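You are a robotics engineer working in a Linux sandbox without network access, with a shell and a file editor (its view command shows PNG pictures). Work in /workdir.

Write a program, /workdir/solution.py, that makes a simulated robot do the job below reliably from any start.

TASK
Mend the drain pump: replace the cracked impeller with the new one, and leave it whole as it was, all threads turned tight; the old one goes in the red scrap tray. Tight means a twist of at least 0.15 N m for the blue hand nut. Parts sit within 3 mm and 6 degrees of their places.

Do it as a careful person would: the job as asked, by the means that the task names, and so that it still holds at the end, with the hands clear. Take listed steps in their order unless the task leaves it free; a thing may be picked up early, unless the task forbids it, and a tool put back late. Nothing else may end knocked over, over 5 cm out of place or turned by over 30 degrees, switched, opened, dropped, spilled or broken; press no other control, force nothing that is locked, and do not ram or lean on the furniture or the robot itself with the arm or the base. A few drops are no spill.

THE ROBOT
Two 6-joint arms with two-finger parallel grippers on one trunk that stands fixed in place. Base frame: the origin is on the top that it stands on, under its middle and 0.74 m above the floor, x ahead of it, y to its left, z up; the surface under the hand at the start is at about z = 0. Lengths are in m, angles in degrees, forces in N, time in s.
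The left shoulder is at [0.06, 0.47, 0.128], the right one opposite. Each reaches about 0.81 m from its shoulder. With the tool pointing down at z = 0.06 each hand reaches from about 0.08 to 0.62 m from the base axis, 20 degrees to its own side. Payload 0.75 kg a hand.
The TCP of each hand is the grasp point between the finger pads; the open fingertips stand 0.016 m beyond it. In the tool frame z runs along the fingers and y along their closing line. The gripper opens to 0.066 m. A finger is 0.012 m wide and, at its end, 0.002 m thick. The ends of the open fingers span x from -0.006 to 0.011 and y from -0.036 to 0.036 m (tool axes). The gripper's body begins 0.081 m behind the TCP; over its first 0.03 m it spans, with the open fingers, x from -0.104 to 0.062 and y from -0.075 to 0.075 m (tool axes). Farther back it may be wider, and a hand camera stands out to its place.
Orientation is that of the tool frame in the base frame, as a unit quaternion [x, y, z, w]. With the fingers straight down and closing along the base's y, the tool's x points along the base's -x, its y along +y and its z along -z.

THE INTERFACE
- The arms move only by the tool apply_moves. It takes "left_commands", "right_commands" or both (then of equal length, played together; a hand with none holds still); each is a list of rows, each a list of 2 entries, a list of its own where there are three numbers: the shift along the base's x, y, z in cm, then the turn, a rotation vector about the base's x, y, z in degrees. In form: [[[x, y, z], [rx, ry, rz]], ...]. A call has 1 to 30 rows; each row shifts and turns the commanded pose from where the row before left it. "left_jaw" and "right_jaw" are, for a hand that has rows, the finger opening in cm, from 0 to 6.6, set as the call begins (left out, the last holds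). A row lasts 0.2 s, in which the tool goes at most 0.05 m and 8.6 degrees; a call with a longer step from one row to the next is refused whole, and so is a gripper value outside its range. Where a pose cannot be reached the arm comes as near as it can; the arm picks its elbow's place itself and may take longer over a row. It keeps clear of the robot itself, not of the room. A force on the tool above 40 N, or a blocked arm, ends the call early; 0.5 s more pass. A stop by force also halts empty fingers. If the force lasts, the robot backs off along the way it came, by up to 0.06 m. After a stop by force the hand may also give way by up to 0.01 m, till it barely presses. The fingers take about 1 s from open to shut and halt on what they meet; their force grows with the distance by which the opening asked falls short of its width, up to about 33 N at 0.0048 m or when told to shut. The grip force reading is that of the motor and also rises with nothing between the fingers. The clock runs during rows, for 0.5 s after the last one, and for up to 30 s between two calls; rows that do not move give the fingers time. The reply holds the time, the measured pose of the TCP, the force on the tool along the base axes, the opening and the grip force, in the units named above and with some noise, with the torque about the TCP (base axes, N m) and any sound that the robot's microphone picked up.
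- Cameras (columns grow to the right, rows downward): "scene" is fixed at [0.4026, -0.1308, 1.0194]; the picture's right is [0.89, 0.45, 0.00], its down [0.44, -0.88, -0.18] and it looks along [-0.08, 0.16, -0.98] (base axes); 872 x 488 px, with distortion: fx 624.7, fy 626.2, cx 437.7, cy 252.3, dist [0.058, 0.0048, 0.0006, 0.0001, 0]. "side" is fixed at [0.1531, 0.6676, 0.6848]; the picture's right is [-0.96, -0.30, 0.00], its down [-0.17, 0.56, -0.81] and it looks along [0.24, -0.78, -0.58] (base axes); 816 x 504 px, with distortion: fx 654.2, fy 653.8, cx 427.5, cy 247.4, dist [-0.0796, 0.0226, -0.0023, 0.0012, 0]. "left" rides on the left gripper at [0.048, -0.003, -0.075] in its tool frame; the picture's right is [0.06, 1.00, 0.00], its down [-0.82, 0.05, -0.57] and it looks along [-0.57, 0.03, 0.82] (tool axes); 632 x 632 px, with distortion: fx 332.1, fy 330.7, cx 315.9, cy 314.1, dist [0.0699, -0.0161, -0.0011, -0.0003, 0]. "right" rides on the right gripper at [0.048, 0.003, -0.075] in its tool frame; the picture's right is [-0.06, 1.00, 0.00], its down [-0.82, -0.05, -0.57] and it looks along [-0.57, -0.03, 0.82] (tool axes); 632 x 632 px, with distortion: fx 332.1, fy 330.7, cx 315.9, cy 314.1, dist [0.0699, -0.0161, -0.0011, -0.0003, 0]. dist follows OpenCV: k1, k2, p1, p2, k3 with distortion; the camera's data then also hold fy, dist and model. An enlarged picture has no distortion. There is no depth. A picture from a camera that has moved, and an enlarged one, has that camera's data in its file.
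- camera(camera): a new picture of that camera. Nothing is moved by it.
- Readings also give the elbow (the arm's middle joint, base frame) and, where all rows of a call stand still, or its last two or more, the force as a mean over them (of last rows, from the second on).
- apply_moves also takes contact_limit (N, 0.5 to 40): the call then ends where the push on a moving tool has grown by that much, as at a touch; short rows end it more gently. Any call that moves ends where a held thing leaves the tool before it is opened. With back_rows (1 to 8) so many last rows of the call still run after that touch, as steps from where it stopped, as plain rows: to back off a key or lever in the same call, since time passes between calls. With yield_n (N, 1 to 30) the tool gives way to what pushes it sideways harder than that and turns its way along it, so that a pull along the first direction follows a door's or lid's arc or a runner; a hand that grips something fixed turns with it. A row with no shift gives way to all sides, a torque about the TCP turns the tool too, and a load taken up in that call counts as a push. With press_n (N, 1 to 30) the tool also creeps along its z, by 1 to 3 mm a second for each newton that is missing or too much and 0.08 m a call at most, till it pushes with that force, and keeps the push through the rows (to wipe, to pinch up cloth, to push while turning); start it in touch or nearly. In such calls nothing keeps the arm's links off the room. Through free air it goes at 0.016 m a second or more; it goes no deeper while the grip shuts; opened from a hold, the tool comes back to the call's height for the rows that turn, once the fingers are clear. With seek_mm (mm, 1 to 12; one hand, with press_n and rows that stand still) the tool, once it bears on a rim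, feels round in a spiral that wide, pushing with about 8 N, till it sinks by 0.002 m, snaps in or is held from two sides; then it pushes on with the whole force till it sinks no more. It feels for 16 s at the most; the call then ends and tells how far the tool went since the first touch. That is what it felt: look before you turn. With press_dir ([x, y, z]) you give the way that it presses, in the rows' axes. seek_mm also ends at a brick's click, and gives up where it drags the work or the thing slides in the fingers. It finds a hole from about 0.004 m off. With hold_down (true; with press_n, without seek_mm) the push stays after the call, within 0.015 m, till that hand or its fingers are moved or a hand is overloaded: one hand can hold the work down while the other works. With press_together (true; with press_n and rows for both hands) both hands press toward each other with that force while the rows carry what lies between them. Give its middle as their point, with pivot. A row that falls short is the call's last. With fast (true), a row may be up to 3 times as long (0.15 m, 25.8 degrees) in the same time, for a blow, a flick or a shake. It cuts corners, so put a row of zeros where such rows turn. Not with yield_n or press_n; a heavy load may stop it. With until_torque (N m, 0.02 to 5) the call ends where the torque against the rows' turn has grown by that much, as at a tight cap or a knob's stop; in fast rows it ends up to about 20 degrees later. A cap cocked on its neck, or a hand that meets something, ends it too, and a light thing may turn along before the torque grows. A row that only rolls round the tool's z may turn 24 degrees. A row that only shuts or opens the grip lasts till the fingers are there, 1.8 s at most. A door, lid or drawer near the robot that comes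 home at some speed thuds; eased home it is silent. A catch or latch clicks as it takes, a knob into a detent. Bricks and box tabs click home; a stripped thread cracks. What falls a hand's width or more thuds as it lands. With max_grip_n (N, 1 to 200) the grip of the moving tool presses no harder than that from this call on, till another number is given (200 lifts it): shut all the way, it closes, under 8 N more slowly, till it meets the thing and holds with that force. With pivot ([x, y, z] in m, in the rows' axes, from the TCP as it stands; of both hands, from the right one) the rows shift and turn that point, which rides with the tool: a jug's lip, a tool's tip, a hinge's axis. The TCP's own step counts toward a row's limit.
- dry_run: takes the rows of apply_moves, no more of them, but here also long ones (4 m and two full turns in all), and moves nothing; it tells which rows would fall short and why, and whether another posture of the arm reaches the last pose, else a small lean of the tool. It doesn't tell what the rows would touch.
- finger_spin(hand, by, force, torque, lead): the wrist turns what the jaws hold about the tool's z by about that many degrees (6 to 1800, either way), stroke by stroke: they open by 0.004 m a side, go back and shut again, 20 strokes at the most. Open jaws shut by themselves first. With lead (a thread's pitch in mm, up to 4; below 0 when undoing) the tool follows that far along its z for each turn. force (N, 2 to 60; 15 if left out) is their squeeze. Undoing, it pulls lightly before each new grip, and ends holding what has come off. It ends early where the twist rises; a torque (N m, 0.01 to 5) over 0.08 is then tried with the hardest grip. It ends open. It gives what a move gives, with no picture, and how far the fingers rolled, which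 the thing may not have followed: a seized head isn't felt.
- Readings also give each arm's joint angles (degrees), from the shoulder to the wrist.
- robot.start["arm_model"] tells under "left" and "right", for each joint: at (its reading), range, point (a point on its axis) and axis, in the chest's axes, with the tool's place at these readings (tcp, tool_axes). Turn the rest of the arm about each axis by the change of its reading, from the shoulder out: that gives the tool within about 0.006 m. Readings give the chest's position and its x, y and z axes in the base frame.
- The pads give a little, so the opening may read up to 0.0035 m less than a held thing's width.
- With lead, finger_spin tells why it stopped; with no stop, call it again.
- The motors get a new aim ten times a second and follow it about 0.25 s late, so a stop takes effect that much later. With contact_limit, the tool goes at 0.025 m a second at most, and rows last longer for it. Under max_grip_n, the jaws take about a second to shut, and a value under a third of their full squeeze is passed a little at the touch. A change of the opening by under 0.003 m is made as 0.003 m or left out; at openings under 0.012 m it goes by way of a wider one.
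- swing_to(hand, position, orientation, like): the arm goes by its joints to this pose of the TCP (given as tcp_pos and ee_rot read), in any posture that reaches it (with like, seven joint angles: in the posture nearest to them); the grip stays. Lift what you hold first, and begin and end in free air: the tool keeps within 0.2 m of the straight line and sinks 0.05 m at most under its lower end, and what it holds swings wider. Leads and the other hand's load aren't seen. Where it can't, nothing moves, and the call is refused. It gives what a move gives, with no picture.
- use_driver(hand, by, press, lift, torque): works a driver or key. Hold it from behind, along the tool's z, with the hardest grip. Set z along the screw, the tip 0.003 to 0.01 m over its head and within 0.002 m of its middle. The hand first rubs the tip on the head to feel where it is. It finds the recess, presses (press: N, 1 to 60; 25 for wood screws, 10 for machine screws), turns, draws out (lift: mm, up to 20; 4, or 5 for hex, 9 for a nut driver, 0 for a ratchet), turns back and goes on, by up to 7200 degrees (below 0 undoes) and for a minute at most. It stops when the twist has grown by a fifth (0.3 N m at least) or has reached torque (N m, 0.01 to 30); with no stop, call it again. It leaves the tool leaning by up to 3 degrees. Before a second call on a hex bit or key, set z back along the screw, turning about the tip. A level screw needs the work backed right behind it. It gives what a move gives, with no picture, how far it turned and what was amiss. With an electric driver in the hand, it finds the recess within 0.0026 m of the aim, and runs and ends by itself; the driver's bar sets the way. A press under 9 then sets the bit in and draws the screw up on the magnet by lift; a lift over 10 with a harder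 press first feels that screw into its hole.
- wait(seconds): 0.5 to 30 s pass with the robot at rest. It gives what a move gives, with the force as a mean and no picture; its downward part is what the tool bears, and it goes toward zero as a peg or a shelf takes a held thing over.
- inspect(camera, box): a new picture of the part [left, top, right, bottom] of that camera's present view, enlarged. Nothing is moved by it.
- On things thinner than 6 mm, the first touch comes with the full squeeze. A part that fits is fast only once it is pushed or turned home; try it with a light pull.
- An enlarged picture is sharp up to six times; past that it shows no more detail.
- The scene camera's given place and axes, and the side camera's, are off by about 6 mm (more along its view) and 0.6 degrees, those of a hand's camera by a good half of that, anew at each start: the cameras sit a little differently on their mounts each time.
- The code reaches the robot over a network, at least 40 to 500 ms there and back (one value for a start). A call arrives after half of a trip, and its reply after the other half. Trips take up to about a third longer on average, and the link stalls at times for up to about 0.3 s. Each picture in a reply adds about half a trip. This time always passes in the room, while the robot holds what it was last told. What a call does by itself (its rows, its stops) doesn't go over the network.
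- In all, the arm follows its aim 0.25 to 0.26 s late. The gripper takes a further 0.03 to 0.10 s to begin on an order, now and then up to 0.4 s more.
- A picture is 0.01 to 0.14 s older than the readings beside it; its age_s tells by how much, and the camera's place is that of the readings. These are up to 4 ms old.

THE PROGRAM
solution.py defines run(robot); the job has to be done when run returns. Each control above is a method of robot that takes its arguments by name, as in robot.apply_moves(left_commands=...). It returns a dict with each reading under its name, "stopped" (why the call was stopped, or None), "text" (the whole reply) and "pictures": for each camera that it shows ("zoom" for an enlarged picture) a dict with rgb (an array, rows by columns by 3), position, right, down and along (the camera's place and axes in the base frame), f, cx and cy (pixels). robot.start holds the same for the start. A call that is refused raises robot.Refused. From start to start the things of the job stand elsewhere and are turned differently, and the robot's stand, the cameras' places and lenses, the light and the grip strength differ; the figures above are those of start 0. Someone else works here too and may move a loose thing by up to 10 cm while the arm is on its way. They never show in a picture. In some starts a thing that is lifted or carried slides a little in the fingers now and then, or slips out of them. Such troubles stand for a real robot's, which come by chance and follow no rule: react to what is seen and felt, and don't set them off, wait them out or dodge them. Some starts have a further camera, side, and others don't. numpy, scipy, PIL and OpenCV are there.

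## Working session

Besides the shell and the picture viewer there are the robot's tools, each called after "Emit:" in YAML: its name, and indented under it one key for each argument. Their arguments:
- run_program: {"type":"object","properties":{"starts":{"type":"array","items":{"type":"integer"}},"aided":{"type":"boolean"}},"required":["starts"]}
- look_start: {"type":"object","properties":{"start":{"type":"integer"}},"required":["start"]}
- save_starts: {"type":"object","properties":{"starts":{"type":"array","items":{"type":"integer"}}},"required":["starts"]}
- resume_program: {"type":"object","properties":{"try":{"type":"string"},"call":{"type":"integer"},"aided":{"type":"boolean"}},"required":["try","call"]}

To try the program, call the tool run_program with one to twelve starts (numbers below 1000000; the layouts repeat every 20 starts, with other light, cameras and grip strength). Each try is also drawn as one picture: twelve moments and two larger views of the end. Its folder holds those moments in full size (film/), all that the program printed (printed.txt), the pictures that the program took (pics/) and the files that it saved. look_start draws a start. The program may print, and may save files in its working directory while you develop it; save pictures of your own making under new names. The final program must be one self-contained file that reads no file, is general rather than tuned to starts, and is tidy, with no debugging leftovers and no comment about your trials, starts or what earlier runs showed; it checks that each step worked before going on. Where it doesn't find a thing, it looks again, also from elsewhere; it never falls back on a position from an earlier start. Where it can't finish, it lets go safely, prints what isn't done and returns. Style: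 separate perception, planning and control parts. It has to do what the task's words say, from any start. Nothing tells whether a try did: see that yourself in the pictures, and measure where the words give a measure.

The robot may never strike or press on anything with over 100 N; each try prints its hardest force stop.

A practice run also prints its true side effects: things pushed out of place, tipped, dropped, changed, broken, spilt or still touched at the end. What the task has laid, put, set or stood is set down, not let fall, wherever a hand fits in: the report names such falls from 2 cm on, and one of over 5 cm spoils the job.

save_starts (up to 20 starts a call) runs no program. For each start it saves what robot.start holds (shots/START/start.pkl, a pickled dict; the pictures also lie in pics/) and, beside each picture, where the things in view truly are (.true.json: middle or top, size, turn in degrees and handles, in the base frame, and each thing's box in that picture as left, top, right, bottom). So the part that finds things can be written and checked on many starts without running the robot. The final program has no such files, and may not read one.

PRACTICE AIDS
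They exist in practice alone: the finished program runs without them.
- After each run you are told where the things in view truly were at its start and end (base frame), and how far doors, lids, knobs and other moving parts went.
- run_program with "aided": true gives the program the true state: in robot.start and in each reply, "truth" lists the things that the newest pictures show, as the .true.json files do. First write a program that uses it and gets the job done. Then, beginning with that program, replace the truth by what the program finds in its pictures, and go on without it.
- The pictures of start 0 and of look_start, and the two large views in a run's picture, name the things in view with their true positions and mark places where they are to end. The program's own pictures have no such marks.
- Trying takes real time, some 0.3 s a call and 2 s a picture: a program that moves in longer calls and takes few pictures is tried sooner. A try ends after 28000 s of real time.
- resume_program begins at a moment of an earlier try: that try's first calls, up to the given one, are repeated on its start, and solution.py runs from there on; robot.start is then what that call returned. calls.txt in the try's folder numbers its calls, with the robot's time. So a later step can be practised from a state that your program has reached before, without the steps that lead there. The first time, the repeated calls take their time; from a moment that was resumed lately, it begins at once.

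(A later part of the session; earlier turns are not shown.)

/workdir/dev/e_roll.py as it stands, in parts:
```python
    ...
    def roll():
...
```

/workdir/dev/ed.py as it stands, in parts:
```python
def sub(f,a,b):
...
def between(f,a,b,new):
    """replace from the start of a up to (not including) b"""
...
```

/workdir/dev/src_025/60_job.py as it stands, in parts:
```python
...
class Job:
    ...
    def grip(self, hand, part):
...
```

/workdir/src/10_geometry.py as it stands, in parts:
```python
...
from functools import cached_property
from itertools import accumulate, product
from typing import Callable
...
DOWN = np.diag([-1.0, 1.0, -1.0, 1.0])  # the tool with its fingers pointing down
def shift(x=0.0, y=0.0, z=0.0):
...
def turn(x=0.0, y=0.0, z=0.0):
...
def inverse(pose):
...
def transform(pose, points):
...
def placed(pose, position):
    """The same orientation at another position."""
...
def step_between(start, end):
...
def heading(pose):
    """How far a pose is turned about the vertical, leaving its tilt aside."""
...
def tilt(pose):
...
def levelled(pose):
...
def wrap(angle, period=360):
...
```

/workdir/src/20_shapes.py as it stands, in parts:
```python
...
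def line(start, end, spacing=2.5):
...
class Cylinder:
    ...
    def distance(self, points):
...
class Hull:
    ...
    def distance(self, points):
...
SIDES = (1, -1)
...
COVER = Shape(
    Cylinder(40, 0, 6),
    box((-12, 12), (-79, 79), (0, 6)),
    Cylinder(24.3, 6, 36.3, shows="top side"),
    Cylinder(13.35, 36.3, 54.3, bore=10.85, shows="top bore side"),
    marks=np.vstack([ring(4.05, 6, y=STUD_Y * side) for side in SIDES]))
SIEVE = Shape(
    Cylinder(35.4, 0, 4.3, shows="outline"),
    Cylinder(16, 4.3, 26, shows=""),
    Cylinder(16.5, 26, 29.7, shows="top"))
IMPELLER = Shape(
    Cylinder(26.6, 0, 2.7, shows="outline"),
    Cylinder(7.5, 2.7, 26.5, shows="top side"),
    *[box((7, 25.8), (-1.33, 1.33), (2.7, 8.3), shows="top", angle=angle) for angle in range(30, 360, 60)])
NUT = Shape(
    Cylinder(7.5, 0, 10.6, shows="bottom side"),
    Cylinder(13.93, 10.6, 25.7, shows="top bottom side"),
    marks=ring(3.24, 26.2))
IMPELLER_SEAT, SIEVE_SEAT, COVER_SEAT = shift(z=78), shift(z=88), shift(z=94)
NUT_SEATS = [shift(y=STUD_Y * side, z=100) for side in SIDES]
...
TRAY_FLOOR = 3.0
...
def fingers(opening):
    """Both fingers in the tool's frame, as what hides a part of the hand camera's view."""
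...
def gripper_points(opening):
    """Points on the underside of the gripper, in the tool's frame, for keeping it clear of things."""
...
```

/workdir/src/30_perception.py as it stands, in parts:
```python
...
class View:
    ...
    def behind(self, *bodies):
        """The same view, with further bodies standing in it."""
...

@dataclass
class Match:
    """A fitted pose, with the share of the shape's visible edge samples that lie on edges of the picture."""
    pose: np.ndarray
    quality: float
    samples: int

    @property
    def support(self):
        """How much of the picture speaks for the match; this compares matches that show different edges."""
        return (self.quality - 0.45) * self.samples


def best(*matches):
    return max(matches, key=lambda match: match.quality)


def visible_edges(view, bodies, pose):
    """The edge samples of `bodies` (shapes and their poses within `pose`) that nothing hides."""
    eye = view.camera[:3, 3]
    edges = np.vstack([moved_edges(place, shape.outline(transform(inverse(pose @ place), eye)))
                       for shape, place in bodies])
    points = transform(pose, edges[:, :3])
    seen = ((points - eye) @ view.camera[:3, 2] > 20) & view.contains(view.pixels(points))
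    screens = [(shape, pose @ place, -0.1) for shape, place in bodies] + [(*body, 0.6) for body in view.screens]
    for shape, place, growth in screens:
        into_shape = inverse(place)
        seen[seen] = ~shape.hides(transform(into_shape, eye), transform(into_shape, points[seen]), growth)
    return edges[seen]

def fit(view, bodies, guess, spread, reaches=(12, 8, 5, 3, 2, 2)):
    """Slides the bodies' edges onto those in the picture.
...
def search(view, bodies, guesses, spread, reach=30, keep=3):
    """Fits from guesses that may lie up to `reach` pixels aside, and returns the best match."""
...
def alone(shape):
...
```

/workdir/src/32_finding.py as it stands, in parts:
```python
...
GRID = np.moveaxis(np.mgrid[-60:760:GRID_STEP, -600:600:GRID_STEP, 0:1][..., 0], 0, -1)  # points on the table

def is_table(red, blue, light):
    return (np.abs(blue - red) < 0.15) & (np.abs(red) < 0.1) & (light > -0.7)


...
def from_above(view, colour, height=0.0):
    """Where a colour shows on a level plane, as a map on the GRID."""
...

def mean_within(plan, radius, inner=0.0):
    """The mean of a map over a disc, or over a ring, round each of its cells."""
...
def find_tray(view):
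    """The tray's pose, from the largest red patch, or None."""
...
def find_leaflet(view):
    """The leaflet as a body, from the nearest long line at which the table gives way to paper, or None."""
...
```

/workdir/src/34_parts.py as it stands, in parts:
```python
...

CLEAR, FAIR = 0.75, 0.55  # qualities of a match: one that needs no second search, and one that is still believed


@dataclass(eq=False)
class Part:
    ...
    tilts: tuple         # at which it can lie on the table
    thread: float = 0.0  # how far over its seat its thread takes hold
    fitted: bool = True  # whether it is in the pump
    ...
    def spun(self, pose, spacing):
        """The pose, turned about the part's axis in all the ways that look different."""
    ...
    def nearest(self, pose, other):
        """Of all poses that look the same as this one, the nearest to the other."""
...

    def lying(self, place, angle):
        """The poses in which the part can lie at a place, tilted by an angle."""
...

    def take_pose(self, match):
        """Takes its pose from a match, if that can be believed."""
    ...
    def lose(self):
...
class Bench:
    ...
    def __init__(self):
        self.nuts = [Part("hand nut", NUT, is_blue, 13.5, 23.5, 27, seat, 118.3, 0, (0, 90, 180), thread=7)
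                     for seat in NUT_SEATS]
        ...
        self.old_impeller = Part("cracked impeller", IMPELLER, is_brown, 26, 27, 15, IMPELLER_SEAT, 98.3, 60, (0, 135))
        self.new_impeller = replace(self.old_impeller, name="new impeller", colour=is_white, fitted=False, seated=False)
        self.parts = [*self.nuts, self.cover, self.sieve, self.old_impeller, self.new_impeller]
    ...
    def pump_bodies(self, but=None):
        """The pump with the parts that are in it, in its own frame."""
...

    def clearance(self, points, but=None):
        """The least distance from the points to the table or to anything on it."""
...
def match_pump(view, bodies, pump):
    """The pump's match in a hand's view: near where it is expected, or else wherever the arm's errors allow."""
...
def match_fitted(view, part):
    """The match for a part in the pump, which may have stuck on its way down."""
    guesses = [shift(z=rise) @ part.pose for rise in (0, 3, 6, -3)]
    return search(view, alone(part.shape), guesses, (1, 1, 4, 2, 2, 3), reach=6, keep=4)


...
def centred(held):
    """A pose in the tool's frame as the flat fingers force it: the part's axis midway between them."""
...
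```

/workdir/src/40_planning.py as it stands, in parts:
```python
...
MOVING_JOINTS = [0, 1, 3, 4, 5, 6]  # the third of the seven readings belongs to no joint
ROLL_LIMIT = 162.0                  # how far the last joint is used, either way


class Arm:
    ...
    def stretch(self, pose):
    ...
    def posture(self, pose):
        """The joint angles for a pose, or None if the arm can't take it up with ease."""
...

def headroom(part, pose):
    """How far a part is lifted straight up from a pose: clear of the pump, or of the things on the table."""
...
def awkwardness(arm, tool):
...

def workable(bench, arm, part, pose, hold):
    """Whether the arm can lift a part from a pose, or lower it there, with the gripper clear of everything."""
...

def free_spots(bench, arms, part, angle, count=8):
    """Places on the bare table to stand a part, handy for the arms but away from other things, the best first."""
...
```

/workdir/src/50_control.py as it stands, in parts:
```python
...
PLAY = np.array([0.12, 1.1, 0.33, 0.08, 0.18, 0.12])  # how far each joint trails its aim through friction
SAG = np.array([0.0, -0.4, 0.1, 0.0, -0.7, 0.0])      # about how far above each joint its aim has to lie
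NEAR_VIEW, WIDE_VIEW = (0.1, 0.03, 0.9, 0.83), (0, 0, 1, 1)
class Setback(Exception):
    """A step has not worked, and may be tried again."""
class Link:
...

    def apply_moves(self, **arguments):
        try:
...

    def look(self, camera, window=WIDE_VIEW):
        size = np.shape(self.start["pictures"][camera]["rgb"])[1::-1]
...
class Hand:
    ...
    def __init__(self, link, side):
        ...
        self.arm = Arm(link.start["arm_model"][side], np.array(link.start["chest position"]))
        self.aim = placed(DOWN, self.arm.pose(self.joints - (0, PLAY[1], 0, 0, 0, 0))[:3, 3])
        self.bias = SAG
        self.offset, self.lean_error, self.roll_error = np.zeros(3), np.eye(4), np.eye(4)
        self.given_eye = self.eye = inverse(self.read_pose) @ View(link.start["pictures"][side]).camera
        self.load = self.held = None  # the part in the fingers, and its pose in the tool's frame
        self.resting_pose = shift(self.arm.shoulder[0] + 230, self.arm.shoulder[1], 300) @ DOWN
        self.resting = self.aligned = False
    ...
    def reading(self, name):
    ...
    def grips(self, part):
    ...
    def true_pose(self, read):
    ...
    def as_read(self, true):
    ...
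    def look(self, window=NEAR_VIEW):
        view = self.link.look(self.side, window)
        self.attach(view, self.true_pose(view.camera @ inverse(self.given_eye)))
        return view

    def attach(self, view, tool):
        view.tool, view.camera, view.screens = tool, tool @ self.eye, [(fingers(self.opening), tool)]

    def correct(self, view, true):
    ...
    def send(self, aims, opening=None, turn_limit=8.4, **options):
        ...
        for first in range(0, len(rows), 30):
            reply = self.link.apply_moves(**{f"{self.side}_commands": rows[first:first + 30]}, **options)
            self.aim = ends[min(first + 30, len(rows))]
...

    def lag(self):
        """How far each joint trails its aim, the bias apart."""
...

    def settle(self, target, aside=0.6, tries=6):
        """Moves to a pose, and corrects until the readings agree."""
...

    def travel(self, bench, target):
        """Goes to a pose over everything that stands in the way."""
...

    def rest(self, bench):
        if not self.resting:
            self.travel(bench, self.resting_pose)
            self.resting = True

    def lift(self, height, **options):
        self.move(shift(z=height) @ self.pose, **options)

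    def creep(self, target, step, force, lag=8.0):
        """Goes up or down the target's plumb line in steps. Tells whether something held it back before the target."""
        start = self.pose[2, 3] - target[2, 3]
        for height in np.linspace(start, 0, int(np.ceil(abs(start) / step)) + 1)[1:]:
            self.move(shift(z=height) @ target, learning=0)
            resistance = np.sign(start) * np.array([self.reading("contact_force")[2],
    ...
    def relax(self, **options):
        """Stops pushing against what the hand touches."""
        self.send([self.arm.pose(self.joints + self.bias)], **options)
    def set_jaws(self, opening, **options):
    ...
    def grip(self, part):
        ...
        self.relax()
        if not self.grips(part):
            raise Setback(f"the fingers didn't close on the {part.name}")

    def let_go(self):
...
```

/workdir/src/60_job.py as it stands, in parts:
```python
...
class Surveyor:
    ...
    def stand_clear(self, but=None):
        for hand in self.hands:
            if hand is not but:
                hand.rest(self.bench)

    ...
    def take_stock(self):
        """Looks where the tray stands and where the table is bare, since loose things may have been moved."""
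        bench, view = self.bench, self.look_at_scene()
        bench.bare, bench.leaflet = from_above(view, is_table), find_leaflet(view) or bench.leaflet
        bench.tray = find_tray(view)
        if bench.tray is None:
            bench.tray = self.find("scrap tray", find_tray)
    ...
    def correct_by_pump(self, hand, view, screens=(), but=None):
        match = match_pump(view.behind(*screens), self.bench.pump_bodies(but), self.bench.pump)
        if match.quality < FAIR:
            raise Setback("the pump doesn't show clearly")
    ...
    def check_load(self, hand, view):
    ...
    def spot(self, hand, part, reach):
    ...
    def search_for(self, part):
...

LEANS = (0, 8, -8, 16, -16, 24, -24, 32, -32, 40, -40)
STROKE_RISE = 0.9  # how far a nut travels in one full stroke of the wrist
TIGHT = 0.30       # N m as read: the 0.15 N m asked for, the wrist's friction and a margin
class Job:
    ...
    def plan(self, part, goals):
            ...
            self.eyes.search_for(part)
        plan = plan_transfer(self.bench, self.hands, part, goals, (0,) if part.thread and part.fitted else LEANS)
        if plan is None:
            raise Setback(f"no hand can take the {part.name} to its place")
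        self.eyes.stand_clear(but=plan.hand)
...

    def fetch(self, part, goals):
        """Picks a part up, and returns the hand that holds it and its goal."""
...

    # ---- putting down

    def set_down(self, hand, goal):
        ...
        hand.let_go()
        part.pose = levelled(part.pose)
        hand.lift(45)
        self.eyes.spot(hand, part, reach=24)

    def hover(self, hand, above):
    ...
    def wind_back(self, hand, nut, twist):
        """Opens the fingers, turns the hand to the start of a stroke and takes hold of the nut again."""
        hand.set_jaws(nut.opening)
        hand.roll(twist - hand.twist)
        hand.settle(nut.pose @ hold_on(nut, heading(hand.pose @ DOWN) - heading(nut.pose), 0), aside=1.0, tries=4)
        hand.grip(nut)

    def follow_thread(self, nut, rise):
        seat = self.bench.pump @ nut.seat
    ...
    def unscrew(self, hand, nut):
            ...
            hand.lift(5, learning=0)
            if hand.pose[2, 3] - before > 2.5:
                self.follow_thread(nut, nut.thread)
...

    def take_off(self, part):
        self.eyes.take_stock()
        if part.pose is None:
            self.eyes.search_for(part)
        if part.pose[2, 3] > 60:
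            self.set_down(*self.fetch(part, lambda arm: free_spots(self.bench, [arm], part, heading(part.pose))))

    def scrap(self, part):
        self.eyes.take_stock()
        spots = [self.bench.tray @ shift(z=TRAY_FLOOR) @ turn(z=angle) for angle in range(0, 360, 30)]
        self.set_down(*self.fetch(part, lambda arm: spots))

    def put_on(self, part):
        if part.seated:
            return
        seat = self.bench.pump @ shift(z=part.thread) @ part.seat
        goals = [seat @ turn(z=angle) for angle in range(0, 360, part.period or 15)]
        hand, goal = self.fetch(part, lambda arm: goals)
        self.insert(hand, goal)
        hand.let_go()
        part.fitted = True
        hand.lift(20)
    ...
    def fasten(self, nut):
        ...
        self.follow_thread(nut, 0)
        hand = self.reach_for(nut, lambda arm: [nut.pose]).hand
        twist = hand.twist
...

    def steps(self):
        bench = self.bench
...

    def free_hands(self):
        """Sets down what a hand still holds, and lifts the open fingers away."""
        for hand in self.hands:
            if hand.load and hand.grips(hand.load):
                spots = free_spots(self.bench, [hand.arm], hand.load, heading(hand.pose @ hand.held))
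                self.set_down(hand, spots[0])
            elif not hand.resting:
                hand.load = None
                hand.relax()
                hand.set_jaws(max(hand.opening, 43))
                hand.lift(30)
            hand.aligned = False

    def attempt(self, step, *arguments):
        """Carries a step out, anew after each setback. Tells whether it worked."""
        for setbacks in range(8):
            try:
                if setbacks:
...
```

```bash
cd /workdir; cp -r src dev/src_027; cd dev; cat ed.py; cat > /tmp/e1.py <<'E'
from ed import *
# ---------------- control
f='50_control'
sub(f,'''SAG = np.array([0.0, -0.4, 0.1, 0.0, -0.7, 0.0])      # about''','''SAG = np.array([0.0, -0.8, -0.3, 0.0, 0.0, 0.0])      # about''')
between(f,'    def apply_moves(self, **arguments):','    def look(self, camera','''    def order(self, control, **arguments):
        try:
            self.reply = getattr(self.robot, control)(**arguments)
        except self.robot.Refused as refusal:
            raise Setback(f"a move was refused ({refusal})") from refusal
        return self.reply

''')
sub(f,'''        self.aim = placed(DOWN, self.arm.pose(self.joints - (0, PLAY[1], 0, 0, 0, 0))[:3, 3])
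        self.bias = SAG
''','''        self.aim, self.bias = self.read_pose, SAG  # the commanded pose, and what each joint's aim needs on top
        self.adrift = True                         # whether the commanded pose is known only roughly
''')
sub(f,'''        self.load = self.held = None  # the part in the fingers, and its pose in the tool's frame
''','''        self.first_view = link.look(side, NEAR_VIEW)
        self.load = self.held = None               # the part in the fingers, and its pose in the tool's frame
''')
sub(f,'''    def attach(self, view, tool):
        view.tool, view.camera, view.screens = tool, tool @ self.eye, [(fingers(self.opening), tool)]
''','''    def attach(self, view, tool, opening=None):
        view.tool, view.camera, view.screens = tool, tool @ self.eye, [(fingers(opening or self.opening), tool)]
        return view

    def preview(self, tool, opening):
        """A view with the camera's place and bounds as they would be at a pose."""
        return self.attach(copy(self.first_view), tool, opening)
''')
sub(f,'''        self.attach(view, self.true_pose(view.camera @ inverse(self.given_eye)))
        return view
''','''        return self.attach(view, self.true_pose(view.camera @ inverse(self.given_eye)))
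''')
between(f,'            reply = self.link.apply_moves(','    def lag(self):','''            reply = self.link.order("apply_moves", **{f"{self.side}_commands": rows[first:first + 30]}, **options)
            self.aim = ends[min(first + 30, len(rows))]
            if reply["stopped"] or "out of reach" in reply["text"]:
                self.aim, self.adrift = self.read_pose, True
                if "until_torque" in options and "torque grew" in (reply["stopped"] or ""):
                    return
                raise Setback(f"the {self.side} hand was held up ({reply['stopped'] or 'out of reach'})")

''')
between(f,'    def settle(self','    def travel(self','''    def settle(self, target, aside=0.6):
        """Moves to a pose, and corrects until the readings agree. Returns the distance that remains."""
        for _ in range(6):
            move, rotation = step_between(self.pose, target)
            if np.linalg.norm(move[:2]) < aside and abs(move[2]) < 1.5 and np.linalg.norm(rotation) < 0.8:
                break
            self.move(target)
        return np.linalg.norm(step_between(self.pose, target)[0])

''')
between(f,'    def rest(self, bench):','    def lift(self','''    def rest(self, bench):
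        """Goes out of the way. There, in free air, a commanded pose that is adrift is set anew."""
        if not self.resting:
            self.travel(bench, self.resting_pose)
            self.resting = True
        if self.adrift:
            aim = self.as_read(self.resting_pose)
            reply = self.link.order("swing_to", hand=self.side, position=(aim[:3, 3] / 1000).tolist(),
                                    orientation=Rotation.from_matrix(aim[:3, :3]).as_quat().tolist(),
                                    like=self.reading("joint angles").tolist())
            self.aim, self.bias, self.adrift = aim, SAG, bool(reply["stopped"])

''')
sub(f,'''        """Stops pushing against what the hand touches."""''','''        """Stops pushing against what the hand touches, and against the joints' friction, through which they creep."""''')
sub(f,'''        if not self.grips(part):
            raise Setback(f"the fingers''','''        if not self.grips(part):
            part.lose()
            raise Setback(f"the fingers''')

# ---------------- parts
f='34_parts'
sub(f,'''    thread: float = 0.0  # how far''','''    rights: float        # the tilt from which it surely settles upright
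    thread: float = 0.0  # how far''')
between(f,'        self.nuts = [Part(','        self.new_impeller','''        self.nuts = [Part("hand nut", NUT, is_blue, 13.5, 23.5, 27, seat, 118.3, 0, (0, 90, 180), 0, thread=7)
                     for seat in NUT_SEATS]
        self.cover = Part("cover", COVER, is_grey, 38, 55, 27, COVER_SEAT, 118.3, 180, (0,), 0)
        self.sieve = Part("sieve", SIEVE, is_green, 35, 26, 33, SIEVE_SEAT, 94, 0, (0, 127, 180), 45)
        self.old_impeller = Part("cracked impeller", IMPELLER, is_brown, 26, 27, 15, IMPELLER_SEAT, 98.3, 60,
                                 (0, 135), 45)
''')
between(f,'    def lying(self, place, angle):','    def take_pose','''    def on_table(self, rotation):
        """The pose in which the part, turned so, touches the table with its middle over the origin."""
        pose = rotation @ shift(*-self.middle)
        return shift(z=-transform(pose, self.shape.corners)[:, 2].min()) @ pose

    def lying(self, place, angle):
        """The poses in which the part can lie at a place, tilted by an angle."""
        poses = [self.on_table(pose) for pose in self.spun(turn(y=angle), 15 if angle == 0 else 30)]
        return [place @ turn(z=way) @ pose for pose in poses for way in range(0, 360, 20 if angle % 180 else 360)]

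''')
sub(f,'''    def clearance(self, points, but=None):''','''    def in_tray(self, part):
        return (np.abs(transform(inverse(self.tray) @ part.pose, part.middle)) < (55, 45, 25)).all()

    def clearance(self, points, but=None):''')
sub(f,'''    guesses = [shift(z=rise) @ part.pose for rise in (0, 3, 6, -3)]
    return search(view, alone(part.shape), guesses, (1, 1, 4, 2, 2, 3), reach=6, keep=4)
''','''    bodies = alone(part.shape)
    match = fit(view, bodies, part.pose, (1, 1, 0.3, 0.5, 0.5, 3), reaches=(8, 5, 3, 2, 2))
    guesses = [shift(z=rise) @ part.pose for rise in (0, 3, 6, -3)]
    elsewhere = search(view, bodies, guesses, (1, 1, 4, 2, 2, 3), reach=6, keep=4)
    return elsewhere if elsewhere.quality > match.quality + 0.1 else match
''')

# ---------------- finding
f='32_finding'
sub(f,'''def mean_within(''','''def bare_table(views):
    """Where the table is bare; each place is judged by the first of the views that takes it in."""
    bare = np.zeros(GRID.shape[:2], np.float32)
    for view in reversed(views):
        bare = np.where(from_above(view, is_anything) > 0.99, from_above(view, is_table), bare)
    return bare


def mean_within(''')
sub(f,'''def is_table(''','''def is_anything(red, blue, light):
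    return light > -np.inf


def is_table(''')

# ---------------- planning
f='40_planning'
between(f,'@dataclass\nclass Plan:','def headroom(','''@dataclass
class Plan:
    """How a part gets from where it is to its goal, or to a stopover from which it is taken anew."""
    hand: object
    hold: np.ndarray  # the tool's pose in the part's frame
    goal: np.ndarray
    is_stopover: bool = False


def hold_on(part, angle, lean):
    """The tool's pose in a part's frame, leaning about the line along which the fingers close."""
    dip = max(8, *-transform(turn(y=lean), np.array([[-8.7, 0, -8]]))[:, 2])  # of the fingertips under the pads
    return turn(z=angle) @ shift(z=part.grip_height - 16 + dip) @ turn(y=lean) @ shift(z=8) @ DOWN


def holds_on(part):
    """The ways to take a part as it lies, with the fingers closing along a level line."""
    if tilt(part.pose) < 10:
        leans = (0,) if part.thread and part.fitted else range(-40, 41, 8)
        return [hold_on(part, angle - heading(part.pose), lean) for lean, angle in product(leans, range(0, 360, 15))]
    upward = np.degrees(np.arctan2(part.pose[2, 1], part.pose[2, 0]))
    angles = upward + np.arange(0, 360, 30 if tilt(part.pose) > 170 else 180)
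    holds = [hold_on(part, angle, lean) for angle, lean in product(angles, range(-175, 181, 5))]
    points = np.vstack([gripper_points(part.opening), fingers(part.opening).corners])
    return [hold for hold in holds
            if tilt(part.pose @ hold @ DOWN) < STEEPEST and part.shape.distance(transform(hold, points)) > 1]


''')
sub(f,'''ROLL_LIMIT = 162.0                  # how far the last joint is used, either way
''','''ROLL_LIMIT = 162.0                  # how far the last joint is used, either way
STEEPEST = 58.0                     # how far the tool may lean
''')
between(f,'def workable(','def free_spots(','''def hardship(bench, hand, part, pose, hold):
    """What speaks against lifting a part from a pose, or lowering it there; infinite where that can't be done."""
    poses = [shift(z=headroom(part, pose)) @ pose, pose]
    points = np.vstack([transform(pose @ hold, gripper_points(part.opening)) for pose in poses])
    if (any(hand.arm.posture(pose @ hold) is None for pose in poses) or bench.clearance(points, but=part) < 6
            or transform(pose @ hold, fingers(part.opening).corners)[:, 2].min() < 1.5):
        return np.inf
    if pose[2, 3] < 60:
        return 0.0
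    views = [hand.preview(pose @ hold, part.grip_width).behind((part.shape, pose)) for pose in poses]
    in_sight = min(len(visible_edges(view, bench.pump_bodies(but=part), bench.pump)) for view in views)
    return 0.1 * max(0, 200 - in_sight) if in_sight > 1.5 * FEW_SAMPLES else np.inf


def transfers(bench, hands, part, goals):
    """The ways to take a part to a goal, the easiest first. `goals` lists those for an arm and a hold."""
    plans, queue, hardships = [], [], {}
    for hand, hold in product(hands, holds_on(part)):
        if hand.arm.stretch(part.pose @ hold) < hand.arm.reach:
            cost = awkwardness(hand.arm, part.pose @ hold)
            for rank, goal in enumerate(goals(hand.arm, hold)):
                if hand.arm.stretch(goal @ hold) < hand.arm.reach and tilt(goal @ hold @ DOWN) < STEEPEST:
                    queue.append((cost + awkwardness(hand.arm, goal @ hold) + 0.01 * rank, len(plans), 0))
                    plans.append(Plan(hand, hold, goal))
    heapify(queue)
    while queue:
        cost, index, ends_judged = heappop(queue)
        plan = plans[index]
        if ends_judged == 2:
            yield plan
            continue
        pose = (part.pose, plan.goal)[ends_judged]
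        key = plan.hand.side, (np.round(pose @ plan.hold, 2) + 0).tobytes()
        if key not in hardships:
            hardships[key] = hardship(bench, plan.hand, part, pose, plan.hold)
        if hardships[key] < np.inf:
            heappush(queue, (cost + hardships[key], index, ends_judged + 1))


def stopovers(part, spots, hold):
    """The poses in which a held part can be left at the spots, with the fingers closing along a level line."""
    spin = turn(z=np.degrees(np.arctan2(hold[0, 1], hold[1, 1])))
    angles = sorted({wrap(side * angle) for side in SIDES for angle in (*part.tilts, part.rights)}, key=abs)
    poses = [part.on_table(turn(y=angle) @ spin) for angle in angles
             if tilt(turn(y=angle) @ spin @ hold @ DOWN) < STEEPEST]
    return [spot @ way @ pose for pose, spot, way in product(poses, spots, WAYS)]


def plan_transfer(bench, hands, part, goals):
    """The easiest way to a goal; else that to a stopover from which a goal can be reached, or at least to any."""
    for plan in transfers(bench, hands, part, goals):
        return plan
    arms, first_legs = [hand.arm for hand in hands], {}
    spots = [spot for some in (arms, arms[:1], arms[1:]) for spot in free_spots(bench, some, part, 0)[:1]]
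    for plan in transfers(bench, hands, part, lambda arm, hold: stopovers(part, spots, hold)):
        key = (np.round(plan.goal[:3, 2:], 1) + 0).tobytes()
        if key not in first_legs:
            first_legs[key] = replace(plan, is_stopover=True)
            if any(transfers(bench, hands, replace(part, pose=plan.goal, fitted=False), goals)):
                return first_legs[key]
    return next(iter(first_legs.values()), None)


def place_to_leave(bench, hand):
    """The easiest pose in which a hand can leave its load on the table, upright if that can be done; or None."""
    part, hold = hand.load, inverse(hand.held)
    poses = stopovers(part, free_spots(bench, [hand.arm], part, 0)[::3], hold)
    poses.sort(key=lambda pose: tilt(pose) + awkwardness(hand.arm, pose @ hold))
    return next((pose for pose in poses if hardship(bench, hand, part, pose, hold) < np.inf), None)


''')
sub(f,'''STEEPEST = 58.0                     # how far the tool may lean
''','''STEEPEST = 58.0                     # how far the tool may lean
WAYS = [turn(z=angle) for angle in range(0, 360, 30)]
''')
sub('10_geometry','from itertools import','from heapq import heapify, heappop, heappush\nfrom itertools import')
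sub('34_parts','''that is still believed
''','''that is still believed
FEW_SAMPLES = 60          # a match for the pump with fewer edge samples isn't believed
''')

# ---------------- job
f='60_job'
sub(f,'''            if hand is not but:
''','''            if hand is not but or hand.adrift:
''')
sub(f,'''        bench.bare, bench.leaflet = from_above(view, is_table), find_leaflet(view) or bench.leaflet
        bench.tray = find_tray(view)
''','''        bench.bare = bare_table([view, *[hand.look(WIDE_VIEW) for hand in self.hands]])
        bench.tray, bench.leaflet = find_tray(view), find_leaflet(view) or bench.leaflet
''')
sub(f,'''        match = match_pump(view.behind(*screens), self.bench.pump_bodies(but), self.bench.pump)
        if match.quality < FAIR:''','''        match = match_pump(view.behind(*screens), self.bench.pump_bodies(but), self.bench.pump)
        if match.quality < FAIR or match.samples < FEW_SAMPLES:''')
sub(f,'''LEANS = (0, 8, -8, 16, -16, 24, -24, 32, -32, 40, -40)
''','')
sub(f,'''        plan = plan_transfer(self.bench, self.hands, part, goals, (0,) if part.thread and part.fitted else LEANS)
        if plan is None:
''','''        plan = plan_transfer(self.bench, self.hands, part, goals)
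        if plan is None:
            part.lose()
''')
between(f,'    def fetch(self, part, goals):','    # ---- putting down','''    def pick_up(self, part, plan):
        hand = plan.hand
        if part.thread and part.fitted:
            self.unscrew(hand, part)
        else:
            hand.grip(part)
        held = centred(part.nearest(inverse(hand.pose) @ part.pose, inverse(plan.hold)))
        lifted, step = shift(z=headroom(part, part.pose)) @ part.pose, 7 if part.pose[2, 3] > 60 else 50
        part.lose()
        if hand.creep(placed(hand.pose, (lifted @ inverse(held))[:3, 3]), step, force=30, lag=15):
            raise Setback(f"the {part.name} doesn't come away")
        hand.load, hand.held = part, held
        self.eyes.check_load(hand, hand.look())

    def fetch(self, part, goals):
        """Picks a part up so that it can be taken to a goal, and returns the hand that holds it and that goal."""
        for _ in range(4):
            plan = self.reach_for(part, goals)
            self.pick_up(part, plan)
            if not plan.is_stopover:
                return plan.hand, plan.goal
            self.set_down(plan.hand, plan.goal)
        raise Setback(f"the {part.name} can't be laid so that a hand can take it to its place")

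''')
sub(f,'''        part.pose = levelled(part.pose)
        hand.lift(45)
        self.eyes.spot(hand, part, reach=24)
''','''        part.pose = levelled(part.pose) if tilt(goal) < 5 else None
        hand.lift(45)
        if part.pose is None:
            self.eyes.search_for(part)
        else:
            self.eyes.spot(hand, part, reach=24)
''')
between(f,'        hand.set_jaws(nut.opening)\n        hand.roll(twist - hand.twist)\n        hand.settle(','    def follow_thread','''        hand.relax(opening=nut.opening)
        if hand.adrift:
            raise Setback(f"the {hand.side} hand has to take a new hold of the nut")
        hand.roll(twist - hand.twist)
        if hand.settle(nut.pose @ hold_on(nut, heading(hand.pose @ DOWN) - heading(nut.pose), 0), aside=1.0) > 3.5:
            raise Setback(f"the {hand.side} hand doesn't come to rest at the nut")
        hand.grip(nut)

''')
sub(f,'''            if hand.pose[2, 3] - before > 2.5:''','''            if hand.pose[2, 3] - before > 2 and hand.reading("contact_force")[2] > -10:''')
between(f,'    def take_off(self, part):','    def put_on(self','''    def take_off(self, part):
        self.eyes.take_stock()
        if part.pose is None:
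            self.eyes.search_for(part)
        if part.pose[2, 3] > 60:
            spots = {hand.arm: free_spots(self.bench, [hand.arm], part, heading(part.pose)) for hand in self.hands}
            self.set_down(*self.fetch(part, lambda arm, hold: spots[arm]))

    def scrap(self, part):
        self.eyes.take_stock()
        if part.pose is None:
            self.eyes.search_for(part)
        if not self.bench.in_tray(part):
            floor = self.bench.tray @ shift(z=TRAY_FLOOR)
            self.set_down(*self.fetch(part, lambda arm, hold: [floor @ way for way in WAYS]))
            self.eyes.take_stock()
        if not self.bench.in_tray(part):
            part.lose()
            raise Setback(f"the {part.name} isn't in the tray")

''')
sub(f,'self.fetch(part, lambda arm: goals)','self.fetch(part, lambda arm, hold: goals)')
between(f,'        hand = self.reach_for(nut, lambda arm: [nut.pose]).hand','    def steps(self):','''        plan = self.reach_for(nut, lambda arm, hold: [nut.pose])
        hand = plan.hand
        self.screw_on(hand, nut)
        hand.set_jaws(nut.opening)
        hand.lift(25)
        hand.travel(self.bench, shift(z=25) @ nut.pose @ plan.hold)
        self.eyes.check_seated(hand, nut)

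''')
between(f,'    def free_hands(self):','    def attempt(self','''    def free_hands(self):
        """Lifts the hands away from the work, and sets down what they still hold."""
        for hand in self.hands:
            hand.aligned = False
            if not hand.resting:
                hand.relax()
                if not (hand.load and hand.grips(hand.load)):
                    hand.load = None
                    hand.set_jaws(max(hand.opening, 43))
                hand.lift(30)
        self.eyes.stand_clear()
        for hand in self.hands:
            place = place_to_leave(self.bench, hand) if hand.load else None
            if place is not None:
                self.set_down(hand, place)

''')
E
python3 /tmp/e1.py && python3 build.py dev && grep -n "hand.load" ../src/60_job.py | head -30
```

```text
def sub(f,a,b):
    f='/workdir/src/'+f if '/' not in f else f
    s=open(f).read(); assert s.count(a)==1,(f,s.count(a),a); open(f,'w').write(s.replace(a,b))
def between(f,a,b,new):
    """replace from the start of a up to (not including) b"""
    f='/workdir/src/'+f if '/' not in f else f
    s=open(f).read(); assert s.count(a)==1,(f,s.count(a),a); i=s.index(a); j=s.index(b,i+len(a)) if b else len(s); open(f,'w').write(s[:i]+new+s[j:])Traceback (most recent call last):
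  File "/tmp/e1.py", line 1, in <module>
    from ed import *
ModuleNotFoundError: No module named 'ed'
```

```bash
cd /workdir; ls; wc -l src/*; cat dev/ed.py; wc -l /tmp/e1.py; diff -r src dev/src_027 && echo same
```

```text
dev
pics
runs
shots
solution.py
src
start0
v
  102 src/10_geometry.py
  214 src/20_shapes.py
  184 src/30_perception.py
   93 src/32_finding.py
  182 src/34_parts.py
  179 src/40_planning.py
  215 src/50_control.py
  423 src/60_job.py
 1592 total
def sub(f,a,b):
    f='/workdir/src/'+f if '/' not in f else f
    s=open(f).read(); assert s.count(a)==1,(f,s.count(a),a); open(f,'w').write(s.replace(a,b))
def between(f,a,b,new):
    """replace from the start of a up to (not including) b"""
    f='/workdir/src/'+f if '/' not in f else f
    s=open(f).read(); assert s.count(a)==1,(f,s.count(a),a); i=s.index(a); j=s.index(b,i+len(a)) if b else len(s); open(f,'w').write(s[:i]+new+s[j:])
356 /tmp/e1.py
same
```

```bash
cd /workdir; cat src/50_control.py
```

```text
# ======================================================================================
# Control: one hand
# ======================================================================================

PLAY = np.array([0.12, 1.1, 0.33, 0.08, 0.18, 0.12])  # how far each joint trails its aim through friction
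SAG = np.array([0.0, -0.4, 0.1, 0.0, -0.7, 0.0])      # about how far above each joint its aim has to lie
NEAR_VIEW, WIDE_VIEW = (0.1, 0.03, 0.9, 0.83), (0, 0, 1, 1)


class Setback(Exception):
    """A step has not worked, and may be tried again."""


class Link:
    """The robot, with the latest of its readings."""

    def __init__(self, robot):
        self.robot, self.start, self.reply = robot, robot.start, robot.start

    def apply_moves(self, **arguments):
        try:
            self.reply = self.robot.apply_moves(**arguments)
        except self.robot.Refused as refusal:
            raise Setback(f"a move was refused ({refusal})") from refusal
        return self.reply

    def look(self, camera, window=WIDE_VIEW):
        size = np.shape(self.start["pictures"][camera]["rgb"])[1::-1]
        box = np.round(np.multiply(window, size * 2)).astype(int).tolist()
        return View(self.robot.inspect(camera=camera, box=box)["pictures"]["zoom"])


class Hand:
    """Moves one arm to true poses, making up for its play, its sag and the error of its readings."""

    def __init__(self, link, side):
        self.link, self.side = link, side
        self.arm = Arm(link.start["arm_model"][side], np.array(link.start["chest position"]))
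        self.aim = placed(DOWN, self.arm.pose(self.joints - (0, PLAY[1], 0, 0, 0, 0))[:3, 3])
        self.bias = SAG
        self.offset, self.lean_error, self.roll_error = np.zeros(3), np.eye(4), np.eye(4)
        self.given_eye = self.eye = inverse(self.read_pose) @ View(link.start["pictures"][side]).camera
        self.load = self.held = None  # the part in the fingers, and its pose in the tool's frame
        self.resting_pose = shift(self.arm.shoulder[0] + 230, self.arm.shoulder[1], 300) @ DOWN
        self.resting = self.aligned = False

    # ---- readings

    def reading(self, name):
        return np.array(self.link.reply[f"{self.side}_{name}"])

    @property
    def read_pose(self):
        return from_axes(Rotation.from_quat(self.reading("ee_rot")).as_matrix().T, 1000 * self.reading("tcp_pos"))

    @property
    def joints(self):
        return self.arm.solve(self.read_pose, self.reading("joint angles")[MOVING_JOINTS])

    @property
    def opening(self):
        return 1000 * float(self.reading("gripper_width"))

    def grips(self, part):
        return abs(self.opening - part.grip_width + 1) < 3.5

    @property
    def pose(self):
        return self.true_pose(self.read_pose)

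    def true_pose(self, read):
        return placed(self.lean_error @ read @ self.roll_error, read[:3, 3] + self.offset)

    def as_read(self, true):
        return placed(inverse(self.lean_error) @ true @ inverse(self.roll_error), true[:3, 3] - self.offset)

    # ---- the camera

    def look(self, window=NEAR_VIEW):
        view = self.link.look(self.side, window)
        self.attach(view, self.true_pose(view.camera @ inverse(self.given_eye)))
        return view

    def attach(self, view, tool):
        view.tool, view.camera, view.screens = tool, tool @ self.eye, [(fingers(self.opening), tool)]

    def correct(self, view, true):
        """Takes in that the tool truly stood at this pose when the view was taken."""
        read = self.as_read(view.tool)
        self.roll_error = turn(z=heading(inverse(read) @ true))
        self.lean_error = placed(true @ inverse(read @ self.roll_error), np.zeros(3))
        self.offset, self.aligned = true[:3, 3] - read[:3, 3], True
        self.attach(view, true)

    # ---- moves

    def send(self, aims, opening=None, turn_limit=8.4, **options):
        """Takes the commanded pose through the aims, in rows that are short enough."""
        if opening is not None:
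            options[f"{self.side}_jaw"] = min(opening, FULL_OPENING) / 10
        rows, ends = [], [self.aim]
        for aim in aims:
            move, rotation = step_between(ends[-1], aim)
            count = int(max(1, np.ceil(np.linalg.norm(move) / 48), np.ceil(np.linalg.norm(rotation) / turn_limit)))
            for left in range(count, 0, -1):
                move, rotation = step_between(ends[-1], aim)
                move, rotation = np.round(move / left, 1), np.round(rotation / left, 2)
                rows.append([(move / 10).round(2).tolist(), rotation.tolist()])
                ends.append(stepped(ends[-1], move, rotation))
        for first in range(0, len(rows), 30):
            reply = self.link.apply_moves(**{f"{self.side}_commands": rows[first:first + 30]}, **options)
            self.aim = ends[min(first + 30, len(rows))]
            if "until_torque" in options and "torque grew" in (reply["stopped"] or ""):
                self.aim = self.aim @ turn(z=heading(inverse(self.aim) @ self.read_pose))
                return
            if reply["stopped"] or "out of reach" in reply["text"]:
                self.aim = self.read_pose
                raise Setback(f"the {self.side} hand was held up ({reply['stopped'] or 'out of reach'})")

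    def lag(self):
        """How far each joint trails its aim, the bias apart."""
        joints = self.joints
        return self.arm.solve(self.aim, joints) - joints - self.bias

    def follow(self, path, learning=0.5, **options):
        """Moves through postures. Each joint's aim leads it by its play, in the way that it goes."""
        start = posture = self.joints
        lead, way, aims = np.clip(self.lag(), -0.6 * PLAY, 0.6 * PLAY), np.zeros(6), []
        for joints in path:
            moves = np.abs(joints - posture) > (0.05, 0.07, 0.1, 0.1, 0.1, 0.1)
            way = np.where(moves, np.sign(joints - posture), way)
            lead, posture = np.where(moves, way * PLAY, lead), np.where(moves, joints, posture)
            aims.append(self.arm.pose(posture + lead + self.bias))
        self.send(aims, **options)
        lag, has_moved = self.lag(), (way != 0) & (np.abs(self.joints - start) > 0.1)
        friction = np.where(has_moved, way * PLAY, np.clip(lag, -0.7 * PLAY, 0.7 * PLAY))
        self.bias = np.clip(self.bias + learning * (lag - friction), SAG - 2.5, SAG + 2.5)

    def move(self, target, stride=25.0, **options):
        """Moves the tool along a straight line."""
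        start, path = self.read_pose, [self.joints]
        move, rotation = step_between(start, self.as_read(target))
        count = int(max(1, np.ceil(np.linalg.norm(move) / stride), np.ceil(np.linalg.norm(rotation) / 6)))
        for share in np.linspace(0, 1, count + 1)[1:]:
            path.append(self.arm.solve(stepped(start, share * move, share * rotation), path[-1]))
        self.follow(path[1:], **options)

    def settle(self, target, aside=0.6, tries=6):
        """Moves to a pose, and corrects until the readings agree."""
        for _ in range(tries):
            move, rotation = step_between(self.pose, target)
            if np.linalg.norm(move[:2]) < aside and abs(move[2]) < 1.5 and np.linalg.norm(rotation) < 0.8:
                return
            self.move(target)

    def travel(self, bench, target):
        """Goes to a pose over everything that stands in the way."""
        end = self.arm.posture(self.as_read(target))
        if end is None:
            end = wrap(self.arm.solve(self.as_read(target), self.arm.start))
        points = [gripper_points(self.opening), fingers(self.opening).corners]
        if self.load:
            points += [transform(self.held, np.vstack([self.load.shape.corners, self.load.shape.edges[::4, :3]]))]
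        self.resting = False
        self.follow(plan_path(bench, self.arm, self.joints, end, np.vstack(points), self.load), learning=1)
        self.follow(self.arm.sweep([self.joints, end]))

    def rest(self, bench):
        if not self.resting:
            self.travel(bench, self.resting_pose)
            self.resting = True

    def lift(self, height, **options):
        self.move(shift(z=height) @ self.pose, **options)

    def creep(self, target, step, force, lag=8.0):
        """Goes up or down the target's plumb line in steps. Tells whether something held it back before the target."""
        start = self.pose[2, 3] - target[2, 3]
        for height in np.linspace(start, 0, int(np.ceil(abs(start) / step)) + 1)[1:]:
            self.move(shift(z=height) @ target, learning=0)
            resistance = np.sign(start) * np.array([self.reading("contact_force")[2],
                                                    self.pose[2, 3] - target[2, 3] - height])
            if (resistance > (force, lag)).any():
                return True
        return False

    def relax(self, **options):
        """Stops pushing against what the hand touches."""
        self.send([self.arm.pose(self.joints + self.bias)], **options)

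    def set_jaws(self, opening, **options):
        self.send([self.aim], opening=opening, **options)

    def grip(self, part):
        self.set_jaws(0)
        self.relax()
        if not self.grips(part):
            raise Setback(f"the fingers didn't close on the {part.name}")

    def let_go(self):
        self.relax()
        part, self.load = self.load, None
        part.pose = self.pose @ self.held
        self.set_jaws(part.opening)

    @property
    def twist(self):
        """The last joint's angle, counted anticlockwise as seen from behind the hand."""
        return -self.arm.roll_sign * self.joints[5]

    def roll(self, angle, rise=0.0, rate=23.0, **options):
        """Turns the tool about its own axis, anticlockwise as seen from behind it."""
        shares = np.linspace(0, 1, int(abs(angle) / rate) + 2)[1:]
        aims = [shift(z=rise * share) @ self.aim @ turn(z=-angle * share) for share in shares]
        self.send(aims, turn_limit=23.5, **options)
```

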